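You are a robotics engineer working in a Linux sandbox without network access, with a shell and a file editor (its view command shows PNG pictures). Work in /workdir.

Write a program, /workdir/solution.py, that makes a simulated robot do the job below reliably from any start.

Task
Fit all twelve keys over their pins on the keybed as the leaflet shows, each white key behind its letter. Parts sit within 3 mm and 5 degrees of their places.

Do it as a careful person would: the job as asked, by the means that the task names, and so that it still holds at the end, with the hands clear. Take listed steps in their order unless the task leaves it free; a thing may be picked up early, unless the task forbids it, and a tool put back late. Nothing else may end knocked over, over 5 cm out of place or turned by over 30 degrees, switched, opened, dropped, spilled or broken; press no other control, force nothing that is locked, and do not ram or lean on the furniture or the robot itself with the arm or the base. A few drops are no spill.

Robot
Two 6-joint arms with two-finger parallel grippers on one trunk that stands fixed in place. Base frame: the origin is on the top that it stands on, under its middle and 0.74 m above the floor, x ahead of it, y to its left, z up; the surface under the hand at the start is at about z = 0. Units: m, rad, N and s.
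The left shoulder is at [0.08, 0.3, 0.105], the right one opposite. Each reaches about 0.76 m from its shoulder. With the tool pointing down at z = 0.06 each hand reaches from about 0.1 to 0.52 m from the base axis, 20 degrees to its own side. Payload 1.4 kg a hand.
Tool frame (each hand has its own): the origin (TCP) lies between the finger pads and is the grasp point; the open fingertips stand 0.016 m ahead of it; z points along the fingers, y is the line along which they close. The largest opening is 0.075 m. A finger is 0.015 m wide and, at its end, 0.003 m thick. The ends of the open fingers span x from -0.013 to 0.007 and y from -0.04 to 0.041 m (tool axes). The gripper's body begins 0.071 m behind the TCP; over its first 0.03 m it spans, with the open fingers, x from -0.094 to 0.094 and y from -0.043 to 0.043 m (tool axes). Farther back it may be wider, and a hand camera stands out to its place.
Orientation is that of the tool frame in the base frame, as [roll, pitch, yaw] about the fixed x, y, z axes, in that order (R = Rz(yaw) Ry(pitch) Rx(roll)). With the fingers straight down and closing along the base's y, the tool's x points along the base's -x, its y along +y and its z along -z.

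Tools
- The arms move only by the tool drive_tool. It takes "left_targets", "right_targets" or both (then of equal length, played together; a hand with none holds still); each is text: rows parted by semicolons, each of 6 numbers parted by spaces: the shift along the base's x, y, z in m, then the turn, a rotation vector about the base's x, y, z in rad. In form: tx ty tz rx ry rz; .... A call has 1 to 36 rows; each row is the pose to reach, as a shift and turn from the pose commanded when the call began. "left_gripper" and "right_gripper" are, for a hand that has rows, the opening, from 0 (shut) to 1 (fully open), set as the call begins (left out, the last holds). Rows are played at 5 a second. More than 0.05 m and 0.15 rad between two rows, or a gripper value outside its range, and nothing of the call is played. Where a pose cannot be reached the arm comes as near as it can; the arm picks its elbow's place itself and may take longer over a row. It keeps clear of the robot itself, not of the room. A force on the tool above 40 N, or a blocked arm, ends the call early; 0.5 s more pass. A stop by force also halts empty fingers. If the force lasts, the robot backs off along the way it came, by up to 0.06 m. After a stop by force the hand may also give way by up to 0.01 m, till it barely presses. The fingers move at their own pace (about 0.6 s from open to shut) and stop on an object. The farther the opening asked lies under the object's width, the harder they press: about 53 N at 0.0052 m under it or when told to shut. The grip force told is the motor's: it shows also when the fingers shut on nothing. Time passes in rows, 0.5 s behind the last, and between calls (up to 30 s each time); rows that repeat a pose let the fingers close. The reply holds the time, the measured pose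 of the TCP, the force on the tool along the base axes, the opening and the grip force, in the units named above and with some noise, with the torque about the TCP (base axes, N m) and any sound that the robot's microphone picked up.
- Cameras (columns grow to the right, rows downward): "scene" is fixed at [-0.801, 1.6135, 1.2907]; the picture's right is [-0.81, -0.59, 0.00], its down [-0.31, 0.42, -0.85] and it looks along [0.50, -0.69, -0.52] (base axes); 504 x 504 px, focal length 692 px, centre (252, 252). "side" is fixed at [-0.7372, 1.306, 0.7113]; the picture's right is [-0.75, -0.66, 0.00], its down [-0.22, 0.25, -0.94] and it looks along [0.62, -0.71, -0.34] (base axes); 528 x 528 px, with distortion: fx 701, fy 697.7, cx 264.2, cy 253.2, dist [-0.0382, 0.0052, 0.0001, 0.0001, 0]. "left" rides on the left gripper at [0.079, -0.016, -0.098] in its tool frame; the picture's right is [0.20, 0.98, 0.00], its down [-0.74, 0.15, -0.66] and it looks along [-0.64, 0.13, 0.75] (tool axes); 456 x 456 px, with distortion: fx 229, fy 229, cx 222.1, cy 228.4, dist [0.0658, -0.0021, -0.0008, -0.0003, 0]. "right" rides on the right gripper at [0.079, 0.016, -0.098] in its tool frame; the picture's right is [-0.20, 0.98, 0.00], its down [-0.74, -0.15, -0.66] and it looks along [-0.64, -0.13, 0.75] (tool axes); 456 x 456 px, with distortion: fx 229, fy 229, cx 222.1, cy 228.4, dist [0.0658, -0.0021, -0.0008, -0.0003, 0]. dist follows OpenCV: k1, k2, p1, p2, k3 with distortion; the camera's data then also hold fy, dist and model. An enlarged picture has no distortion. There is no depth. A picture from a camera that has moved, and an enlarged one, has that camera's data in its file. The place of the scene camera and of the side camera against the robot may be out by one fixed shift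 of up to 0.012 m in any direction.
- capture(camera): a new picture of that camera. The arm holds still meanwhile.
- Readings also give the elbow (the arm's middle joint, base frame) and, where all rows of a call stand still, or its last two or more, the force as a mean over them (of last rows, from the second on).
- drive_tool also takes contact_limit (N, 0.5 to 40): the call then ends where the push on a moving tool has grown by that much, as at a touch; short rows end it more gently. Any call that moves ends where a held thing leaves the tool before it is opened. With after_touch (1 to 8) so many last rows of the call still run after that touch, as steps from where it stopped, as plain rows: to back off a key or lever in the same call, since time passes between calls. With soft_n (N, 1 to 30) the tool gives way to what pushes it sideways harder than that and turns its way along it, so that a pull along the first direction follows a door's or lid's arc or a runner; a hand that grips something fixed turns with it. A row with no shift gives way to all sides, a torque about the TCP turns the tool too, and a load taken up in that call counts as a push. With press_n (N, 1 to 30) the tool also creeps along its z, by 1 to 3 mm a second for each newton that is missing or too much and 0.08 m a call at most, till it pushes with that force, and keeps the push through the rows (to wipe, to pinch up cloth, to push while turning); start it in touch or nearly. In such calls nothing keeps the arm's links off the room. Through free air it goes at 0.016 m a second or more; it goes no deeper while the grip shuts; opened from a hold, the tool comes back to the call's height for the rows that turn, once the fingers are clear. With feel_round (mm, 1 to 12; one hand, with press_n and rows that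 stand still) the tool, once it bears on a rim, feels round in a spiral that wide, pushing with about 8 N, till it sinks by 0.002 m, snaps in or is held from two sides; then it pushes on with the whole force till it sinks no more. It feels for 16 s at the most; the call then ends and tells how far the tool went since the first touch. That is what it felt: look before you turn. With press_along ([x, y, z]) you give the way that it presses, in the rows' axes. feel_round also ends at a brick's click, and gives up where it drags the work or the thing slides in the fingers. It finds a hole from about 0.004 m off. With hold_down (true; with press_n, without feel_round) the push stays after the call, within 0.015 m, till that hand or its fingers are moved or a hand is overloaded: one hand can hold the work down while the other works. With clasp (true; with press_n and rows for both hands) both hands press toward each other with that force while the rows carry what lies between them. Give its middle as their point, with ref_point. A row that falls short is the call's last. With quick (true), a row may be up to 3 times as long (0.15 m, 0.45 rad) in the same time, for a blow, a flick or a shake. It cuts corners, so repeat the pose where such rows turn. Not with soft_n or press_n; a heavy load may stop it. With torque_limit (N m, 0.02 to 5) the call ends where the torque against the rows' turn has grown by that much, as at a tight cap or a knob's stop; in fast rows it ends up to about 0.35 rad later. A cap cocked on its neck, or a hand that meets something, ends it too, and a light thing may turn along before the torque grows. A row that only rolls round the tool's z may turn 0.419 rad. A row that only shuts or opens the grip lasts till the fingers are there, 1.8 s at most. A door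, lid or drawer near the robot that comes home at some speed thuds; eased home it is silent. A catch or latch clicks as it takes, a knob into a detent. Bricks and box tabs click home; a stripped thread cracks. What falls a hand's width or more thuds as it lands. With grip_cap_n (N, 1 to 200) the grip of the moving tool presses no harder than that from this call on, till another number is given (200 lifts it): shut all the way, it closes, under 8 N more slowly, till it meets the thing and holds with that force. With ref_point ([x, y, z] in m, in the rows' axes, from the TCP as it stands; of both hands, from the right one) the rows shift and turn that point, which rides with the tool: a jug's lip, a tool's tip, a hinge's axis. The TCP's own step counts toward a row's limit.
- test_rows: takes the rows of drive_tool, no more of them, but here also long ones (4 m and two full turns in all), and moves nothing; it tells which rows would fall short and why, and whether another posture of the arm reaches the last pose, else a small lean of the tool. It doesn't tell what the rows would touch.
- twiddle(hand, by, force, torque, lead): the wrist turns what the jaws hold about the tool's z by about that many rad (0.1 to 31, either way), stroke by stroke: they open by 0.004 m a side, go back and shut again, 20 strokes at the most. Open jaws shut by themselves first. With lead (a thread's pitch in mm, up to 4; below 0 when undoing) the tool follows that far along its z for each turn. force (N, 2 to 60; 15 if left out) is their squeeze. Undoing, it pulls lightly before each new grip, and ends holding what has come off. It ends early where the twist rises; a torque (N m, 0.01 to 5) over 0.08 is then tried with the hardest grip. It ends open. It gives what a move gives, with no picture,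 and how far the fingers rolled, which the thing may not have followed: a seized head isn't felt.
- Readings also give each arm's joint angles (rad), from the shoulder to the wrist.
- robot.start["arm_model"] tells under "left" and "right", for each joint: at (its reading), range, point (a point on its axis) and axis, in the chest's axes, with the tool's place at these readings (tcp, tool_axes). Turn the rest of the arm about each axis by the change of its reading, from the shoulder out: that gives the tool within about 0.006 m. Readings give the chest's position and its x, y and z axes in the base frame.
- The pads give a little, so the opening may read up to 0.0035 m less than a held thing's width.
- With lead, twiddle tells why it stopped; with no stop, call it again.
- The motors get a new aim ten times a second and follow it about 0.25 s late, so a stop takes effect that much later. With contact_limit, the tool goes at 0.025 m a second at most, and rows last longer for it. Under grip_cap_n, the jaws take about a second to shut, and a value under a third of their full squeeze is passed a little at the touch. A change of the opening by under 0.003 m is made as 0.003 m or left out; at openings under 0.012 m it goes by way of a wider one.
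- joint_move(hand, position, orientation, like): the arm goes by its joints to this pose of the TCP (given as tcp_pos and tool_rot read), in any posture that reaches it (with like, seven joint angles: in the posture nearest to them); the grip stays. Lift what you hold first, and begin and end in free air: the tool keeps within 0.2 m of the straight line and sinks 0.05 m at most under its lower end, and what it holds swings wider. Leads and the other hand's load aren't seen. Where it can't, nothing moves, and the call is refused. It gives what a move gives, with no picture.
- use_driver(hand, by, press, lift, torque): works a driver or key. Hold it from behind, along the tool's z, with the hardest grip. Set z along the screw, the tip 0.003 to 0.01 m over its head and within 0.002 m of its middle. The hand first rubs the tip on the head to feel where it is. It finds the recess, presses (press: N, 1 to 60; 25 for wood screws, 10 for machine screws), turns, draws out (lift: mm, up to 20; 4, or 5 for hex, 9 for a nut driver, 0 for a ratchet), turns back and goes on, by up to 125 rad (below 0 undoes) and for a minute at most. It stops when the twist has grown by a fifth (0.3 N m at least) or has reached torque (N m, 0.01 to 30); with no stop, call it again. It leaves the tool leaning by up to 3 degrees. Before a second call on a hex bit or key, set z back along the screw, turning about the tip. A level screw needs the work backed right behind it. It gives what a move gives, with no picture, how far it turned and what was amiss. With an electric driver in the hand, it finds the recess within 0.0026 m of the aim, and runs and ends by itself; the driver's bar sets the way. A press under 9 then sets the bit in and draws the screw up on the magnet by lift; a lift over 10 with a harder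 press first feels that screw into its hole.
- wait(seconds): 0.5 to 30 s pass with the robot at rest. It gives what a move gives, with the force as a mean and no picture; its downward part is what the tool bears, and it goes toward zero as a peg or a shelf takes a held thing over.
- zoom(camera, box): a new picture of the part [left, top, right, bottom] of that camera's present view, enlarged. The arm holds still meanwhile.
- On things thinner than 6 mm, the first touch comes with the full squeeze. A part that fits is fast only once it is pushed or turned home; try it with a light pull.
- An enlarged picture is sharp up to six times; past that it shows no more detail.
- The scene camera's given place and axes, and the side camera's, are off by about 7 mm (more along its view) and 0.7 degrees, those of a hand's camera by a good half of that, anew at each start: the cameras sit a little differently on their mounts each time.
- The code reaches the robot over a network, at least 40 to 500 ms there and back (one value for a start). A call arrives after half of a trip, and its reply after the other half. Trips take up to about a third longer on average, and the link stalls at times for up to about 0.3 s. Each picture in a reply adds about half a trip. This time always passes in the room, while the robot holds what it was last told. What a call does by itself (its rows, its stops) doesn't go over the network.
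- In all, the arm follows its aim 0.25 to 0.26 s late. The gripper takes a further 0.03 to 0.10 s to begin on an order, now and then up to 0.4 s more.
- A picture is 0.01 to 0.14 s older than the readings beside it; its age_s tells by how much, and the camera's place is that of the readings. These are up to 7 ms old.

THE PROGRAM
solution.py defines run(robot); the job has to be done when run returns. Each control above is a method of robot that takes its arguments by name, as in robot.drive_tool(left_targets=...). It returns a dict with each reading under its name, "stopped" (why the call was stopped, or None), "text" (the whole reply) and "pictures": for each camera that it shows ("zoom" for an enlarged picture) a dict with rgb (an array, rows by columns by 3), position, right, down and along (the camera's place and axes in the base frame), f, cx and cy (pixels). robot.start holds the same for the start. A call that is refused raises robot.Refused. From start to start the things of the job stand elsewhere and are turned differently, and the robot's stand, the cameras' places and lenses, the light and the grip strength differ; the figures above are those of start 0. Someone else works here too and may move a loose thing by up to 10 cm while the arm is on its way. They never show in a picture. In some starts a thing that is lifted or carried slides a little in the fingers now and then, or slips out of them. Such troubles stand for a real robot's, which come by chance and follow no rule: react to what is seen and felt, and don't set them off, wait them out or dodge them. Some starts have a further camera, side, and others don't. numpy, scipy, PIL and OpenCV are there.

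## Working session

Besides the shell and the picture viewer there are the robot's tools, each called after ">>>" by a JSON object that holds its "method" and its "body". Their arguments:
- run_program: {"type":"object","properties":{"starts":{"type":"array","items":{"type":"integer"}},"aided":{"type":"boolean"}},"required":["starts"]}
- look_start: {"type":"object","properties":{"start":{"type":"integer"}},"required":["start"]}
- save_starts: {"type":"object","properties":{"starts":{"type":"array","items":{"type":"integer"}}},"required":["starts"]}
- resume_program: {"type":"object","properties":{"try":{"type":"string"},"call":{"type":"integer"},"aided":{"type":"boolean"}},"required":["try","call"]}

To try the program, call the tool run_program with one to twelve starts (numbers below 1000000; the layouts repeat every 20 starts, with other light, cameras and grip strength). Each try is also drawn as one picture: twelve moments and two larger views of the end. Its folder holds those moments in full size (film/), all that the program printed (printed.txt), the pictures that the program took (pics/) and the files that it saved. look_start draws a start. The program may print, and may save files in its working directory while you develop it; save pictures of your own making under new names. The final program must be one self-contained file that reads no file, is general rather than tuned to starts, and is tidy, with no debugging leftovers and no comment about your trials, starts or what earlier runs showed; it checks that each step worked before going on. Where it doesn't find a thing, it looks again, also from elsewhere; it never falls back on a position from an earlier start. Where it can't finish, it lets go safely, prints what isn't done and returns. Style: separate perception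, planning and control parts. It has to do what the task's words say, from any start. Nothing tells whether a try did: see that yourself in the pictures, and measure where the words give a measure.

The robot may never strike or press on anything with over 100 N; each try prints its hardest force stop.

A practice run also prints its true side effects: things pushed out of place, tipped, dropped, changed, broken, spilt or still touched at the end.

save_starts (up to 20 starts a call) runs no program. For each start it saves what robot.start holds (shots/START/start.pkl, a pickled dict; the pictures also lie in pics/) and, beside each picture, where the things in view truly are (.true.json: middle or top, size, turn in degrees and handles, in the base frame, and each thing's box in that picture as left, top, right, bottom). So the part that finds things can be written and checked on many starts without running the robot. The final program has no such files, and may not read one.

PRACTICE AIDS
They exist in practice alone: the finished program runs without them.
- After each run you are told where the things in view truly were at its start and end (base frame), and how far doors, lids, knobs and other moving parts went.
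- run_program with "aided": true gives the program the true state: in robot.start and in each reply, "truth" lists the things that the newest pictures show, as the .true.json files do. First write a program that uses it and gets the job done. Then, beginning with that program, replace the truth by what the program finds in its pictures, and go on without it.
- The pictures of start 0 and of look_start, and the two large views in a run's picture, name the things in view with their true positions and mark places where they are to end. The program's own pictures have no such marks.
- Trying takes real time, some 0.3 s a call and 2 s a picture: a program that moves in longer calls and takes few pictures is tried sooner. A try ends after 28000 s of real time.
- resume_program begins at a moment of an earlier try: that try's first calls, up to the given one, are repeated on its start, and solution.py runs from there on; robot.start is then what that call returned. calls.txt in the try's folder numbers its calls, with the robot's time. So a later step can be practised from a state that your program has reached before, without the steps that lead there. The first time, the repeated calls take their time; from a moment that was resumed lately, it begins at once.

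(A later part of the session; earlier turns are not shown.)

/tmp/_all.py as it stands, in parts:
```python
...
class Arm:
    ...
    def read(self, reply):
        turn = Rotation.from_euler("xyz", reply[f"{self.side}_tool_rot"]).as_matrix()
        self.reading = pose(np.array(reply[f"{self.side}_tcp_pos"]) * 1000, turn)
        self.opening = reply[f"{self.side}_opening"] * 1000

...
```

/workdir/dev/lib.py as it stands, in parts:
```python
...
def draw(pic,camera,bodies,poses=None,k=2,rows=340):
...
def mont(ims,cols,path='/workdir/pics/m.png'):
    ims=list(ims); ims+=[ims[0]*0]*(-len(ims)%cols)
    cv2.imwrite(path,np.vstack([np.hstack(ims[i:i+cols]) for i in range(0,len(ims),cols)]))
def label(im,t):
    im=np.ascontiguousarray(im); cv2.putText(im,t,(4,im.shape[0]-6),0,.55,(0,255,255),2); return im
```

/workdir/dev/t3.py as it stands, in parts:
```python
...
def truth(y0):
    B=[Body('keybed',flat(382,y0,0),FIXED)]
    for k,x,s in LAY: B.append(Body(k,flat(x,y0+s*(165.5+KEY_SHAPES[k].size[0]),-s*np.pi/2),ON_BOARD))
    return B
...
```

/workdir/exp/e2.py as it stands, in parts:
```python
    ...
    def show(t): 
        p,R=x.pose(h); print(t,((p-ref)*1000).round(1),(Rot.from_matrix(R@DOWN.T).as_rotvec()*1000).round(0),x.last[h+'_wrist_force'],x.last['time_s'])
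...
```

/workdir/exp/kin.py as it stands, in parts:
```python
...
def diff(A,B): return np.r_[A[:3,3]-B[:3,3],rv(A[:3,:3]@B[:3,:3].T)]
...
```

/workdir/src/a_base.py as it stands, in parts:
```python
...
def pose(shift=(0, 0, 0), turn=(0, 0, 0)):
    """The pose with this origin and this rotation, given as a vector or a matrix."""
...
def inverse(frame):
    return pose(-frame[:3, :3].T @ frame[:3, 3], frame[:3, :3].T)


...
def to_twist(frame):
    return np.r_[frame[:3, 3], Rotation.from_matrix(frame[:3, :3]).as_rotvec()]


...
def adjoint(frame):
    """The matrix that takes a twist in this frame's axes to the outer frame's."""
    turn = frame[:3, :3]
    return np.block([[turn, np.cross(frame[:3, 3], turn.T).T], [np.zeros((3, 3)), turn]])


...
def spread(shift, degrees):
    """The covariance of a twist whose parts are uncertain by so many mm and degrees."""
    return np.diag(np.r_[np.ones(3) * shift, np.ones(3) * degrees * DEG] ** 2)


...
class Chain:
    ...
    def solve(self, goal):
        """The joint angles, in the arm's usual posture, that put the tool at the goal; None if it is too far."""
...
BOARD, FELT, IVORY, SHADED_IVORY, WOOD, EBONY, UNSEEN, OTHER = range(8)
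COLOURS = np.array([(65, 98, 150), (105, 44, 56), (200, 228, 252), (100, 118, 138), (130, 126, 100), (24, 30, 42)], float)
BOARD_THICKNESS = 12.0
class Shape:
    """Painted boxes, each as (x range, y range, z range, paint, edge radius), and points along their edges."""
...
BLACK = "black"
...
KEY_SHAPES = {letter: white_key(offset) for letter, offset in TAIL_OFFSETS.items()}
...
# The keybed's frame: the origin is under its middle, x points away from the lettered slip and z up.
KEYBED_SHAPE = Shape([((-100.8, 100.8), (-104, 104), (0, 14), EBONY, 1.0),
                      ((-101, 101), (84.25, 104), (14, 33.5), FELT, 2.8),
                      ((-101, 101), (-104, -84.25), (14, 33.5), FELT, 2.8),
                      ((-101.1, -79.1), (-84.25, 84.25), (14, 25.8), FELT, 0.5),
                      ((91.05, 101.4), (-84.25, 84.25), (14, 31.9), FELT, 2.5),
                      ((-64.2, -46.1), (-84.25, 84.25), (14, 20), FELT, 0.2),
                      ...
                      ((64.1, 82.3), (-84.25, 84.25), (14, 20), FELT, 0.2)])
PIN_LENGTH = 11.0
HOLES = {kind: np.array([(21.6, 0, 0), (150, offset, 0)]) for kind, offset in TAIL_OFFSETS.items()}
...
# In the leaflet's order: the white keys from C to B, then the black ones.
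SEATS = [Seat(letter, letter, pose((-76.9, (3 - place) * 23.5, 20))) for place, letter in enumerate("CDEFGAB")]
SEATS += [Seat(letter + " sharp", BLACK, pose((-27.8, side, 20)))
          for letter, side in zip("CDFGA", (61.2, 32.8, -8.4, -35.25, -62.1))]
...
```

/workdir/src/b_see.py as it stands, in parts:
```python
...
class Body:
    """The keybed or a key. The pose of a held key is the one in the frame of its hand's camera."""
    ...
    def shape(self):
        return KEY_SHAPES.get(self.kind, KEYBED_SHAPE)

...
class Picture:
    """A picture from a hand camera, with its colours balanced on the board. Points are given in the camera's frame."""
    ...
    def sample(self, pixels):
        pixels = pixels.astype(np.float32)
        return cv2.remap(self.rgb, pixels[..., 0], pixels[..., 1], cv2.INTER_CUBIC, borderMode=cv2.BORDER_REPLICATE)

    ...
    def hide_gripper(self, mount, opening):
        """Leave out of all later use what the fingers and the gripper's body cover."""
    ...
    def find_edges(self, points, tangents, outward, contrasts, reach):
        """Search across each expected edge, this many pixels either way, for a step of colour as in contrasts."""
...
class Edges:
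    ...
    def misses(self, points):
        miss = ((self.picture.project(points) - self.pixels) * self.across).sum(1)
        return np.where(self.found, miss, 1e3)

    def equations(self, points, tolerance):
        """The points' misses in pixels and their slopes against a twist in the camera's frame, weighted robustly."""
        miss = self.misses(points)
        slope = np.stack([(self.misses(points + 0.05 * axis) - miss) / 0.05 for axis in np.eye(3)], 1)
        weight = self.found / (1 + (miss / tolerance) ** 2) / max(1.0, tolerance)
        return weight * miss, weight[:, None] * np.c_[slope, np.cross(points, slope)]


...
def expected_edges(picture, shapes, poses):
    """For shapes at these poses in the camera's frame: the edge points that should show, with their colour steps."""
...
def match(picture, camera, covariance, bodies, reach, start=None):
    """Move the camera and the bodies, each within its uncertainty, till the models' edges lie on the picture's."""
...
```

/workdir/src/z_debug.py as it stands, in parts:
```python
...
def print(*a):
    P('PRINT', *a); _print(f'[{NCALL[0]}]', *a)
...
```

```bash
cd /workdir && cut -c1-230 runs/008_start1/log.txt | head -150; cat > dev/show.py <<'E'
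# show.py RUN n1 n2 ... : overlays of logged looks
exec(open('/workdir/dev/lib.py').read())
def load(run):
    return pickle.load(open(glob.glob(f'/workdir/runs/{run}*/log.pkl')[0],'rb'))
def pic_of(e):
    p=Picture({**e['shot'],'rgb':cv2.imdecode(e['shot']['rgb'],1)}); p.hide_gripper(e['mount'],e['op']); return p
def bodies_of(rows): return [Body(k,p,s,next((x for x in SEATS if x.name==n),None),h) for k,p,s,n,h in rows]
if __name__=='__main__':
    import os
    L=load(sys.argv[1]); E={e['n']:e for e in L['log'] if e['kind']=='pic'}; ims=[]
    k=float(os.environ.get('K',1.3)); box=[int(v) for v in os.environ.get('BOX','0 0 456 310').split()]
    for a in sys.argv[2:]:
        e=E[int(a)]; im=draw(pic_of(e),e['cam'],[] if os.environ.get('RAW') else bodies_of(e['bodies']),k=k,rows=456)
        ims.append(label(im[int(box[1]*k):int(box[3]*k),int(box[0]*k):int(box[2]*k)],a))
    mont(ims,min(len(ims),int(1850/ims[0].shape[1])))
E
```

```text
   0 VIEW left (320, 70) 0.3
   1    drive r 6 (-85.5 -33.1 15.8 -0.2 -2.5 -0.0)  F (2 0 1) op 75.0 t 2.0  
   2    drive l 13 (-77.7 -226.0 20.9 -1.2 -7.3 -24.1) {'left_gripper': 0.0} F (-2 2 -2) op 0.0 t 5.5  
   3   look l 3.5s (10.8 -10.0 1.3 3.8 3.7 -0.5) ke:513/0.95  
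   3 VIEW left [275.1072694  287.14424428   0.        ]
   4    drive l 13 (-45.3 232.0 4.0 -1.4 -5.2 21.3) {'left_gripper': 0.0} F (2 -1 0) op 0.0 t 11.6  
   5   look l 3.0s (-0.1 -4.4 0.7 -0.5 -0.3 -0.4) ke:210/0.94 +bl:144/0.88 +A:207/0.99 +E:206/0.99 +C:180/0.96  
   5 VIEW left [375.10704754 286.93359495   0.        ]
   6    drive l 6 (99.7 6.4 -0.4 0.4 0.2 1.5) {'left_gripper': 0.0} F (-4 0 -1) op 0.0 t 16.0  
   7   look l 2.1s (1.6 -0.9 1.7 -0.0 0.4 0.0) ke:132/0.97 A:212/0.93 C:207/0.97  
   7 VIEW left [475.10682567 286.72294562   0.        ]
   8    drive l 7 (99.1 2.2 -0.8 0.0 -0.1 0.7) {'left_gripper': 0.0} F (-3 -0 -1) op 0.0 t 19.9  
   9   look l 2.8s (-0.7 0.6 0.1 0.1 -0.0 -0.0) ke:48/0.98 C:25/0.92 +bl:145/0.84 +G:205/0.96  
   9 VIEW right [334.75146662  46.91274652] -0.3
  10    drive l 10 (-165.2 44.3 12.6 0.7 6.2 1.9)  F (2 0 1) op 0.0 t 24.8  
  11    drive r 19 (5.6 352.9 -15.1 1.9 -5.8 34.5) {'right_gripper': 0.0} F (-3 -4 -3) op 0.0 t 29.6  
  12   look r 3.4s (-4.0 -18.3 -4.7 1.8 -1.3 -0.9) ke:530/0.92 bl:32/0.86 A:138/0.90 C:127/0.88 bl:30/0.97  
  12 VIEW right [ 274.09615261 -192.85469076    0.        ]
  13    drive r 12 (-40.1 -197.1 1.9 -1.5 1.7 -6.9) {'right_gripper': 0.0} F (0 2 -0) op 0.0 t 35.5  
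  14   look r 2.7s (1.8 0.5 3.7 -0.1 0.3 0.4) ke:301/0.73 +B:213/0.98 +D:213/0.99 +bl:135/0.95  
  14 VIEW right [ 374.09593075 -193.06534009    0.        ]
  15    drive r 6 (97.2 0.6 -2.0 0.0 -0.3 -8.1) {'right_gripper': 0.0} F (-2 -0 -1) op 0.0 t 39.4  
  16   look r 2.6s (-0.3 -0.0 1.3 0.1 0.1 0.1) ke:207/0.84 D:213/0.96 +bl:149/0.93 +F:198/0.99  
  16 VIEW right [ 474.09570888 -193.27598942    0.        ]
  17    drive r 5 (57.7 -10.7 -0.8 -0.0 0.1 -4.4) {'right_gripper': 0.0} F (-4 -1 -2) op 0.0 t 43.4  
  18   look r 2.3s (0.4 -0.1 0.3 0.1 0.0 0.0) ke:131/0.77 bl:148/0.97 F:216/0.98  
  18 FILL C
  19    drive r 10 (-120.5 -123.9 14.8 -0.8 6.1 -14.5)  F (3 -0 1) op 0.0 t 48.2  
  19 PICK left C(387 293 10) (69 5 29)
  20    drive l 20 (82.8 -26.6 -62.4 1.3 -5.6 -90.4) {'left_gripper': 0.4266666666666667} F (6 2 1) op 32.0 t 53.2  
  21    drive l 1 (0.1 -1.2 -0.6 -0.1 0.1 -0.3) {'left_gripper': 0.4266666666666667} F (5 -0 2) op 32.0 t 54.2  
  22   look l 1.5s (1.7 0.3 0.3 0.0 -0.2 -0.1) ke:69/0.82  
  23    drive l 8 (-0.5 -0.6 -31.2 0.1 0.1 -0.5) {'contact_limit': 14.0} F (-1 1 0) op 32.0 t 57.5  
  24   look l 1.3s (-0.9 -1.0 -0.6 -0.3 -0.1 -0.2)   
  25    drive l 4 (0.0 0.0 0.0 0.0 0.0 0.0) {'left_gripper': 0.0} F (0 0 2) op 11.4 t 60.2  
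  25 INSERT left C
  26    drive l 7 (-0.0 -0.2 42.2 0.0 -0.1 -0.2)  F (-0 1 -2) op 11.4 t 62.5  
  27    drive l 20 (-9.8 -151.1 6.1 -5.0 2.2 69.5)  F (3 0 1) op 11.4 t 67.4  
  28    drive l 7 (-2.4 -44.4 -3.2 -3.5 -1.5 21.0)  F (6 -2 2) op 11.4 t 69.7  
  28 ALIGN left (308 118 44) 1.0
  29   look l 1.6s (1.5 -1.3 -2.7 0.7 0.5 0.1) ke:209/0.98 *C:123/0.93  hand (-73.8 -4.9 -18.8 0.1 7.5 -0.1)
  29     holes off (0.54 -0.30 -1.26) (0.54 -0.31 -0.91)
  29 ALIGN left (308 118 34) 0.6
  30   look l 2.1s (-0.0 -0.1 0.1 0.0 0.0 0.0) ke:209/0.99 *C:123/0.93  hand (-73.8 -4.9 -18.9 0.2 7.3 -0.1)
  30     holes off (0.48 -0.32 8.80) (0.48 -0.32 9.60)
  31    drive l 4 (0.2 0.8 -8.4 -0.9 0.4 -0.2) {'contact_limit': 14.0} F (1 -1 -0) op 11.4 t 73.1  
  32   look l 2.0s (-0.6 -1.0 0.1 0.1 -0.1 -0.1) ke:203/0.95 *C:123/0.93  hand (-73.8 -4.8 -18.8 0.3 7.3 -0.2)
  32     holes off (0.52 -1.45 -0.13) (0.54 -2.00 0.77)
  33    drive l 5 (0.3 1.9 -0.1 -0.3 0.2 0.1) {'contact_limit': 14.0} F (1 -0 0) op 11.4 t 76.0  
  34   look l 1.6s (0.1 0.2 0.1 0.1 0.0 -0.1) ke:204/0.97 *C:123/0.93  hand (-73.8 -4.8 -18.8 0.4 7.2 -0.2)
  34     holes off (0.57 -0.63 0.17) (0.58 -0.79 0.45)
  35    drive l 5 (-0.1 0.2 -0.2 -0.1 0.1 -0.0) {'contact_limit': 14.0} F (2 -1 0) op 11.4 t 78.7  
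  36   look l 1.9s (0.4 0.1 -0.0 0.1 0.0 -0.1) ke:205/0.96 *C:123/0.93  hand (-73.8 -4.8 -18.8 0.4 7.2 -0.2)
  36     holes off (0.91 -0.32 0.77) (0.92 -0.57 1.02)
  37    drive l 5 (-0.1 0.5 -0.2 -0.1 0.1 0.0) {'contact_limit': 14.0} F (1 -1 0) op 11.4 t 81.5  
  38   look l 1.6s (0.2 0.1 0.3 0.0 0.1 -0.1) ke:202/0.94 *C:123/0.93  hand (-73.8 -4.7 -18.8 0.4 7.3 -0.2)
  38     holes off (1.04 0.51 0.18) (1.05 0.30 0.32)
  39    drive l 5 (-0.5 -0.2 -0.2 -0.1 0.0 0.0) {'contact_limit': 14.0} F (2 -1 0) op 11.4 t 84.3  
  40   look l 2.1s (0.4 0.4 0.1 0.0 0.0 -0.0) ke:200/0.96 *C:123/0.93  hand (-73.8 -4.7 -18.9 0.4 7.2 -0.2)
  40     holes off (0.48 0.84 -1.00) (0.50 0.48 -0.99)
  41    drive l 5 (-0.3 -0.7 0.6 -0.1 0.0 0.0) {'contact_limit': 14.0} F (1 -0 0) op 11.4 t 87.0  
  42   look l 1.6s (0.1 -0.0 0.1 0.0 0.1 -0.0) ke:205/0.94 *C:123/0.93  hand (-73.8 -4.7 -18.9 0.5 7.2 -0.2)
  42     holes off (-0.37 0.52 -0.58) (-0.36 0.17 -0.95)
  43    drive l 5 (0.1 -0.1 0.3 -0.1 -0.0 0.1) {'contact_limit': 14.0} F (1 -1 0) op 11.4 t 89.8  
  44   look l 1.9s (0.1 0.3 0.0 -0.0 -0.0 -0.0) ke:206/0.95 *C:123/0.93  hand (-73.8 -4.7 -18.9 0.5 7.2 -0.2)
  44     holes off (-0.45 0.59 -0.41) (-0.44 0.21 -0.92)
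  45    drive l 5 (0.0 -0.3 0.4 -0.1 -0.1 0.0) {'contact_limit': 14.0} F (1 -0 -0) op 11.4 t 92.6  
  46    drive l 6 (0.3 -0.2 -10.7 -0.1 -0.1 0.0) {'contact_limit': 14.0} F (-2 2 -1) op 11.4 t 94.6  
  47   look l 1.4s (-0.1 0.0 0.4 0.1 -0.0 -0.1) ke:202/0.92 *C:123/0.93  hand (-73.8 -4.7 -18.8 0.5 7.2 -0.3)
  47     holes off (-0.19 -0.19 4.84) (-0.18 -0.33 4.93)
  47 RELEASE left 18.0
  48    drive l 4 (0.0 0.0 0.0 0.0 0.0 0.0) {'left_gripper': 0.24} F (-1 0 -1) op 18.4 t 97.3  
  49    drive l 3 (-0.2 0.3 14.5 -0.0 -0.0 0.0)  F (0 1 -1) op 18.4 t 98.8  
  50   look l 1.3s (0.2 -0.3 -0.9 -0.0 -0.0 -0.0) ke:209/0.98  
  50 FILL D
  51    drive l 2 (-0.2 0.1 2.1 -0.0 0.3 -0.0)  F (1 -0 -2) op 18.4 t 104.6  
  52    drive l 13 (-68.3 220.5 55.4 3.9 6.4 0.1)  F (3 -1 -1) op 18.4 t 108.1  
  52 PICK right D(332 -202 10) (63 0 27)
  53    drive r 20 (16.2 89.0 -63.5 -8.7 -4.9 -74.7) {'right_gripper': 0.4266666666666667} F (-2 -2 -2) op 32.0 t 113.1  
  54    drive r 5 (3.1 17.6 -4.6 -2.1 -2.5 -14.7) {'right_gripper': 0.4266666666666667} F (1 -0 1) op 32.0 t 115.0  
  55   look r 1.6s (-0.3 -0.8 0.1 0.3 -0.2 0.0)   
  56    drive r 8 (-0.5 0.4 -31.8 -0.4 0.2 0.3) {'contact_limit': 14.0} F (4 1 2) op 32.0 t 118.3  
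  57   look r 1.4s (-0.7 -0.5 0.4 0.2 -0.2 0.1)   
  58    drive r 2 (0.3 0.0 -1.2 -0.2 0.2 0.1) {'contact_limit': 14.0} F (0 -0 1) op 32.0 t 120.4  
  59   look r 1.6s (-0.0 -0.8 0.5 0.2 -0.1 0.1)   
  60    drive r 4 (0.0 0.0 0.0 0.0 0.0 0.0) {'right_gripper': 0.0} F (-0 -1 0) op 11.4 t 123.2  
  60 LAY_DOWN right (235 90 0)
  61    drive r 7 (0.1 0.1 42.6 -0.1 -0.0 -0.1)  F (1 0 -2) op 11.4 t 125.5  
  62    drive r 20 (-46.4 119.8 8.4 6.1 6.0 89.3)  F (-3 -3 -1) op 11.4 t 130.5  
  63    drive r 20 (-44.2 122.5 -6.3 5.2 -1.2 90.1)  F (-4 -9 -4) op 11.4 t 135.3  
  64    drive r 1 (-0.4 0.4 -0.1 0.1 -0.0 0.2)  F (-4 -5 -2) op 11.4 t 136.4  
  65   look r 1.7s (-1.5 -1.6 -4.0 0.1 -0.4 0.3) ke:294/0.24 *D:93/0.85  hand (58.3 0.1 -34.8 -12.5 -0.4 -179.5)
  66    drive r 12 (-0.8 -0.3 -41.6 -0.3 0.3 0.1) {'contact_limit': 14.0} F (0 -0 1) op 11.4 t 140.4  
  66 RELEASE right 26
  67    drive r 4 (0.0 0.0 0.0 0.0 0.0 0.0) {'right_gripper': 0.3466666666666667} F (0 -1 0) op 26.4 t 142.3  
  68    drive r 5 (0.2 0.4 30.9 -0.0 0.0 0.1)  F (-3 -5 -3) op 26.4 t 144.1  
  69    drive r 2 (0.3 -0.3 2.1 -0.3 0.2 -0.0)  F (-0 -2 -1) op 26.4 t 145.7  
  70    drive r 20 (71.3 -347.9 66.8 -6.8 4.7 -89.8)  F (-0 2 -2) op 26.4 t 150.6  
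  71    drive r 1 (0.3 -0.3 -0.2 -0.1 0.2 -0.1)  F (-2 0 -1) op 26.4 t 151.7  
  71 PICK left D(235 9 10) (69 0 27)
  72    drive l 20 (-83.2 -333.4 -63.3 -4.5 -7.3 -89.9) {'left_gripper': 0.4266666666666667} F (-3 5 -1) op 32.4 t 156.6  
  73    drive l 1 (-0.7 -0.9 -0.4 0.1 -0.0 -0.2) {'left_gripper': 0.4266666666666667} F (-1 2 -2) op 32.4 t 157.7  
  74   look l 1.5s (3.0 1.3 -1.7 0.6 0.6 -0.1) ke:253/0.94  
  75    drive l 7 (-3.1 -2.6 -29.3 -0.4 -0.7 -0.4) {'contact_limit': 14.0} F (0 1 0) op 32.4 t 160.8  
  76   look l 1.7s (-0.4 -1.0 0.7 0.3 0.0 0.0) ke:176/0.85  
  77    drive l 2 (-0.7 0.4 -1.2 -0.1 -0.3 0.1) {'contact_limit': 14.0} F (-3 3 -2) op 32.4 t 162.8  
  78   look l 1.4s (-1.2 -0.5 0.2 0.0 -0.0 -0.1) ke:129/0.88 D:184/0.67  
  79    drive l 2 (0.9 0.6 0.7 -0.0 -0.2 0.1) {'contact_limit': 14.0} F (-0 -1 -1) op 32.4 t 164.8  
  80   look l 1.3s (-0.6 -0.9 0.3 0.1 -0.1 -0.1) ke:134/0.89 D:184/0.67  
  81    drive l 2 (0.7 0.0 0.7 -0.0 -0.1 0.1) {'contact_limit': 14.0} F (-0 -0 -1) op 32.4 t 166.8  
  82   look l 1.4s (-0.2 -1.2 0.3 0.1 -0.1 -0.1) ke:139/0.84 D:184/0.65  
  83    drive l 4 (0.0 0.0 0.0 0.0 0.0 0.0) {'left_gripper': 0.0} F (0 0 0) op 11.4 t 169.5  
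  83 INSERT left D
  84    drive l 7 (-0.2 0.5 41.9 0.0 -0.1 -0.0)  F (0 -1 -2) op 11.4 t 171.8  
  85    drive l 20 (154.9 82.7 8.3 -4.0 4.5 89.9)  F (-6 5 -4) op 11.4 t 176.7  
  86    drive l 1 (0.4 0.8 -0.9 -0.1 0.1 0.2)  F (-0 0 -1) op 11.4 t 177.8  
  86 ALIGN left (308 94 44) 1.0
  87   look l 1.8s (-0.0 -3.9 0.9 0.9 -0.4 -0.1) ke:248/0.94 *D:93/0.57  hand (-72.1 -0.0 -13.8 0.0 4.2 -0.2)
  87 PRINT Key D: the key isn't in the fingers as it was.
  87 PRINT ^^^^^^^^^^^^^^^^^^^^^^^^^^^^^
  File "solution.py", line 1258, in g
    P(name.upper(), *[x.side if isinstance(x, Arm) else x.name if isinstance(x, Seat) else x.kind + _f(x.centre, 0) if isinstance(x, Body) else _f(x[:3, 3], 0) if isinstance(x, np.ndarray) and x.ndim == 2 else x for x in a]); r = 
                                                                                                                                                                                                                                      
  File "solution.py", line 1166, in align
    errors = hole_errors(arm.load.kind, self.held_pose(arm), goal)
                                        ~~~~~~~~~~~~~~^^^^^
  File "solution.py", line 1143, in held_pose
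    raise Setback("the key isn't in the fingers as it was")
<run_path>.Setback: the key isn't in the fingers as it was
```

```bash
cd /workdir && K=2 BOX="60 0 360 300" python dev/show.py 008 44 47 50 65 78 87
```

```text
(no output)
```

View /workdir/pics/m.png

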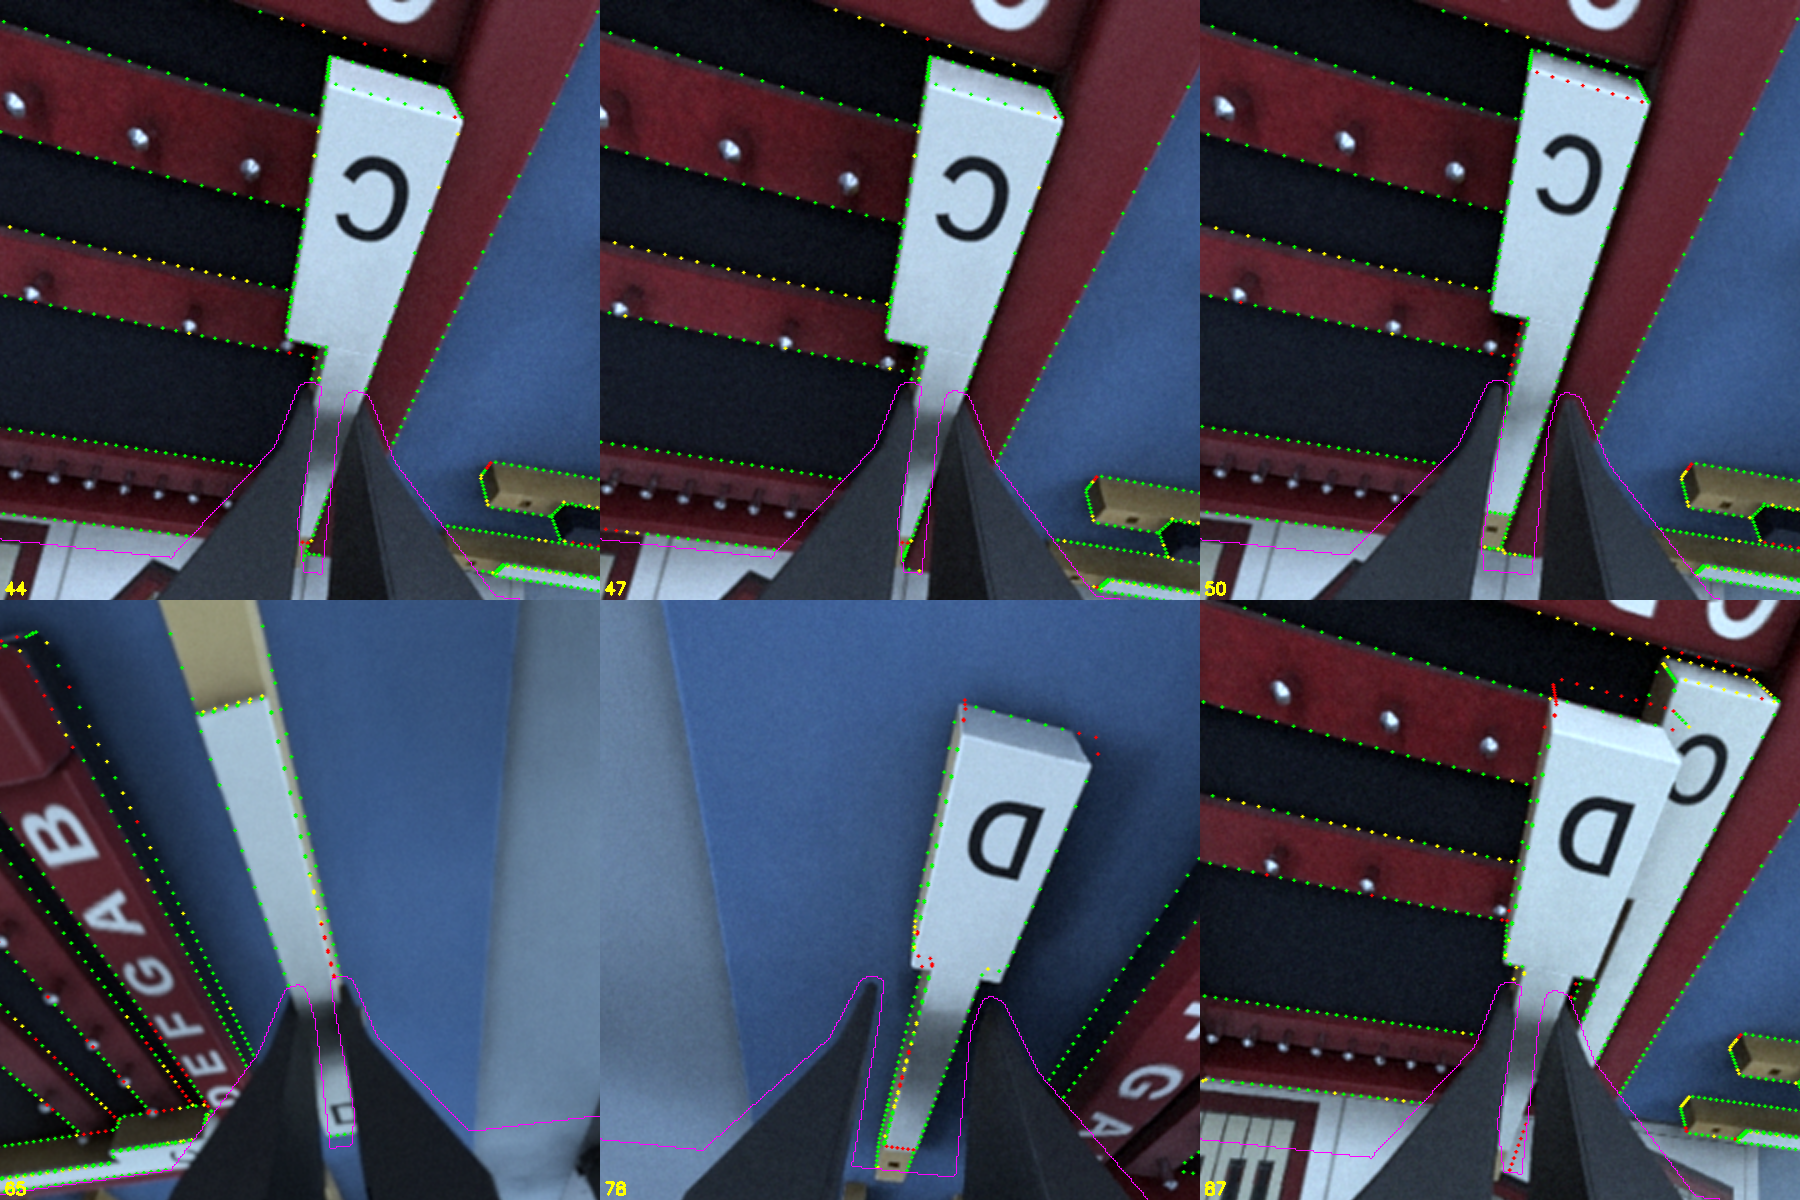

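```bash
cd /workdir && python - <<'E'
a=open('src/a_base.py').read()
i=a.index('KEYBED_SHAPE = '); j=a.index('PIN_LENGTH')
a=a[:i]+'''KEYBED_SHAPE = Shape([((-100.8, 100.8), (-104, 104), (0, 16), EBONY, 1.0),
                      ((-101, 101), (84.25, 104), (16, 35.8), FELT, 2.8),
                      ((-101, 101), (-104, -84.25), (16, 35.8), FELT, 2.8),
                      ((-101.1, -79.1), (-84.25, 84.25), (16, 27.9), FELT, 0.5),
                      ((91.05, 101.4), (-84.25, 84.25), (16, 33.9), FELT, 2.5),
                      ((-64.2, -46.1), (-84.25, 84.25), (16, 22), FELT, 0.2),
                      ((-21.2, -2.9), (-84.25, 84.25), (16, 22), FELT, 0.2),
                      ((64.1, 82.3), (-84.25, 84.25), (16, 22), FELT, 0.2)])
'''+a[j:]
a=a.replace("23.5, 20)","23.5, 22)").replace("side, 20)","side, 22)").replace("(100, 118, 138)","(135, 155, 176)")
open('src/a_base.py','w').write(a)
E
cat > dev/fit.py <<'E'
# joint fit of box faces + radii + bleed over logged pictures
exec(open('dev/t3.py').read().split("if __name__")[0]); exec(open('dev/show.py').read().split("if __name__")[0].split('\n',2)[2])
def items():
    for d in pickle.load(open('dev/gt.pkl','rb'))[::2]:
        p=Picture(d['pic']); p.hide_gripper(d['M'],d['op']); B=truth(d['y0'])
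        for b in B[1:]: b.slack=spread((.4,.4,.05),(.03,.03,.2))
        yield p,d['cam'],B
    for r in sys.argv[1:]:
        for e in load(r)['log']:
            if e['kind']=='pic' and e['bodies']:
                B=bodies_of(e['bodies'])
                for b in B:
                    if b.seat: b.pose=B[0].pose@b.seat.pose
                yield pic_of(e),e['cam'],B
cls=lambda b:0 if b.kind=='keybed' else 1 if b.kind==BLACK else 2
SH=[KEYBED_SHAPE,KEY_SHAPES[BLACK],KEY_SHAPES['D']]; off=np.cumsum([0]+[7*len(s.low) for s in SH]); N=off[-1]+1
H=np.zeros((N,N)); g=np.zeros(N); rs=[]; SEAT=[]
for p,cam,B in items():
    m=match(p,cam,spread(3,1),B,5)
    if m.evidence.get(B[0],0)>40 and m.support[B[0]]<.6: continue
    good=[i for i,b in enumerate(B) if m.evidence.get(b,0)>20 and m.support[b]>.7]
    P=[m.poses[b] if b.held else inverse(m.camera)@m.poses[b] for b in B]
    o,l,t,w,c=expected_edges(p,[b.shape for b in B],P); k=np.isin(o,good); o,l,t,w,c=o[k],l[k],t[k],w[k],c[k]
    if len(o)<50: continue
    PP=np.array(P)[o]; pts=(PP[:,:3,:3]@l[...,None])[...,0]+PP[:,:3,3]; e=p.find_edges(pts,t,w,c,2); r,J=e.equations(pts,.6); ms=e.misses(pts); wt=e.found/(1+(ms/.6)**2)
    A=np.zeros((len(r),6+6*len(B))); S=np.zeros((len(r),N)); I=np.zeros((A.shape[1],)*2); I[:6,:6]=np.linalg.inv(spread(10,5)); dr=np.zeros(len(I))
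    for i,b in enumerate(B):
        s=o==i; I[6*i+6:6*i+12,6*i+6:6*i+12]=np.linalg.inv(b.slack); dr[6*i+6:6*i+12]=to_twist(inverse(b.pose)@m.poses[b])
        if not s.any(): continue
        A[s,:6]=0 if b.held else -J[s]; Jl=J[s]@adjoint(P[i]); A[s,6*i+6:6*i+12]=Jl; sh=b.shape
        for row,x,jl,tt,ww in zip(np.nonzero(s)[0],l[s],Jl,t[s]@P[i][:3,:3],w[s]@P[i][:3,:3]):
            dd=np.linalg.norm(sh.edge+(ww-sh.outward)*sh.radius[:,None]-x,axis=1)+(abs(sh.tangent@tt)<.9); q=dd.argmin(); base=off[cls(b)]+7*sh.edge_box[q]
            for ax in range(3):
                if sh.outward[q,ax]: S[row,base+2*ax+int(sh.outward[q,ax]>0)]=jl[ax]
            S[row,base+6]=jl[:3]@(ww-sh.outward[q])
    lum=np.diff(p.sample(e.pixels[:,None]+np.array([-2,2])[:,None]*e.across[:,None]).mean(2),axis=1)[:,0]; base=p.sample(e.pixels[:,None]).mean(2)[:,0]
    S[:,-1]=-wt*np.clip(lum/(base+10),-1.5,1.5)
    Ni=np.linalg.inv(A.T@A+I); SA=S.T@A
    H+=S.T@S-SA@Ni@SA.T; g+=S.T@r-SA@Ni@(A.T@r+I@dr); rs+=list(ms[e.found])
pr=np.full(N,1/.25**2); pr[-1]=1
for c in range(3):
    for b in range(len(SH[c].low)):
        if SH[c].low[b,2]==0: pr[off[c]+7*b+4]=1e4
x=-np.linalg.solve(H+np.diag(pr),g); sd=np.sqrt(np.diag(np.linalg.inv(H+np.diag(pr))))
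print('rms',np.std(rs),np.median(np.abs(rs)),'bleed',x[-1])
for c in range(3):
    for b in range(len(SH[c].low)):
        i=off[c]+7*b; v=np.r_[np.c_[SH[c].low[b],SH[c].high[b]].ravel(),SH[c].radius[SH[c].edge_box==b][0]]
        print(c,b,' '.join('%7.2f%s'%(a+d,'(%+.1f)'%d if s<.15 else '  ?   ') for a,d,s in zip(v,x[i:i+7],sd[i:i+7])))
E
python dev/fit.py 008
python - <<'E'
exec(open('/workdir/dev/show.py').read().split("if __name__")[0])
e={e['n']:e for e in load('008')['log'] if e['kind']=='pic'}[44]; B=bodies_of(e['bodies']); p=pic_of(e)
o,l,t,w,c=expected_edges(p,[b.shape for b in B],[b.pose if b.held else inverse(e['cam'])@b.pose for b in B]); k=(o==len(B)-1)&(l[:,0]<1); print(np.c_[l[k],c[k]][::3])
E
```

```text
rms 0.45395989258340774 0.21742169734187256 bleed 0.16395741757041182
0 0 -100.63(+0.2)  100.93(+0.1) -104.16(-0.2)  103.95(-0.1)    0.00(+0.0)   15.68  ?       1.31  ?   
0 1 -100.85(+0.2)  100.92(-0.1)   84.17(-0.1)  103.92(-0.1)   15.59(-0.4)   35.40(-0.4)    2.80  ?   
0 2 -100.94(+0.1)  101.04  ?    -103.87(+0.1)  -84.22(+0.0)   15.80(-0.2)   35.59(-0.2)    2.77  ?   
0 3 -100.96(+0.1)  -79.13(-0.0)  -84.16  ?      84.13  ?      15.72  ?      27.58  ?       0.71  ?   
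0 4   91.12  ?     101.26  ?     -84.25  ?      84.22  ?      15.89  ?      33.98  ?       2.45  ?   
0 5  -64.02(+0.2)  -46.08(+0.0)  -84.25  ?      84.25  ?      16.17  ?      21.86(-0.1)    0.44  ?   
0 6  -21.00(+0.2)   -2.96(-0.1)  -84.25  ?      84.25  ?      16.10(+0.1)   21.82(-0.2)    0.48  ?   
0 7   64.15  ?      82.13  ?     -84.25  ?      84.25  ?      16.03  ?      21.87  ?       0.32  ?   
1 0    5.58(+0.1)   85.82(+0.0)   -5.20(-0.1)    5.26(+0.1)   17.75(-0.2)   31.54(-0.2)    0.48(-0.3)
1 1    0.82(-0.2)    5.61  ?      -5.08(+0.1)    5.21(+0.1)   17.64(-0.4)   21.58  ?       0.21  ?   
1 2    0.07(+0.1)  115.86(-0.1)   -5.53(+0.2)    5.61(-0.1)    0.00(+0.0)   18.10(+0.1)   -0.02(-0.0)
2 0   -0.16(-0.2)   46.75(+0.1)  -11.18(+0.0)   11.26(+0.1)   18.98(-0.3)   19.50(-0.5)    0.05(+0.0)
2 1   46.69  ?     134.87(+0.1)   -6.12(+0.0)    6.18(+0.0)   19.31(+0.0)   19.55(-0.4)    0.00(+0.0)
2 2    0.22(+0.2)    0.96(+0.2)  -11.17(+0.0)   11.26(+0.1)    0.00(+0.0)   19.86  ?       0.15(+0.2)
2 3    0.91(+0.1)   46.62(-0.1)  -11.03(+0.2)   11.17(-0.0)    0.00(+0.0)   18.80(-0.5)   -0.10(-0.1)
2 4   46.73  ?     134.78(-0.0)   -5.97(+0.2)    6.06(-0.1)    0.00(+0.0)   19.30  ?      -0.06(-0.1)
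2 5  134.59(-0.2)  164.98(-0.0)   -6.10(+0.0)    6.17(+0.0)    0.00(+0.0)   18.05(+0.1)    0.25(+0.2)
[[   0.01   -9.8    20.    -65.    -73.    -76.  ]
 [   0.01   -1.4    20.    -65.    -73.    -76.  ]
 [   0.01    7.     20.    -65.    -73.    -76.  ]
 [   0.     -7.      0.   -111.   -125.   -134.  ]
 [   0.      1.4     0.   -111.   -125.   -134.  ]
 [   0.      9.8     0.    -30.   -111.   -120.  ]
 [   0.    -11.2     6.25 -111.   -125.   -134.  ]
 [   0.    -11.2    13.74 -111.   -125.   -134.  ]
 [   0.     11.2     1.25  -30.   -111.   -120.  ]
 [   0.     11.2     8.75  -30.   -111.   -120.  ]
 [   0.     11.2    16.24   50.77  -20.29  -25.56]
 [   0.8   -11.2     3.75 -111.   -125.   -134.  ]
 [   0.8   -11.2    11.24 -111.   -125.   -134.  ]]
```

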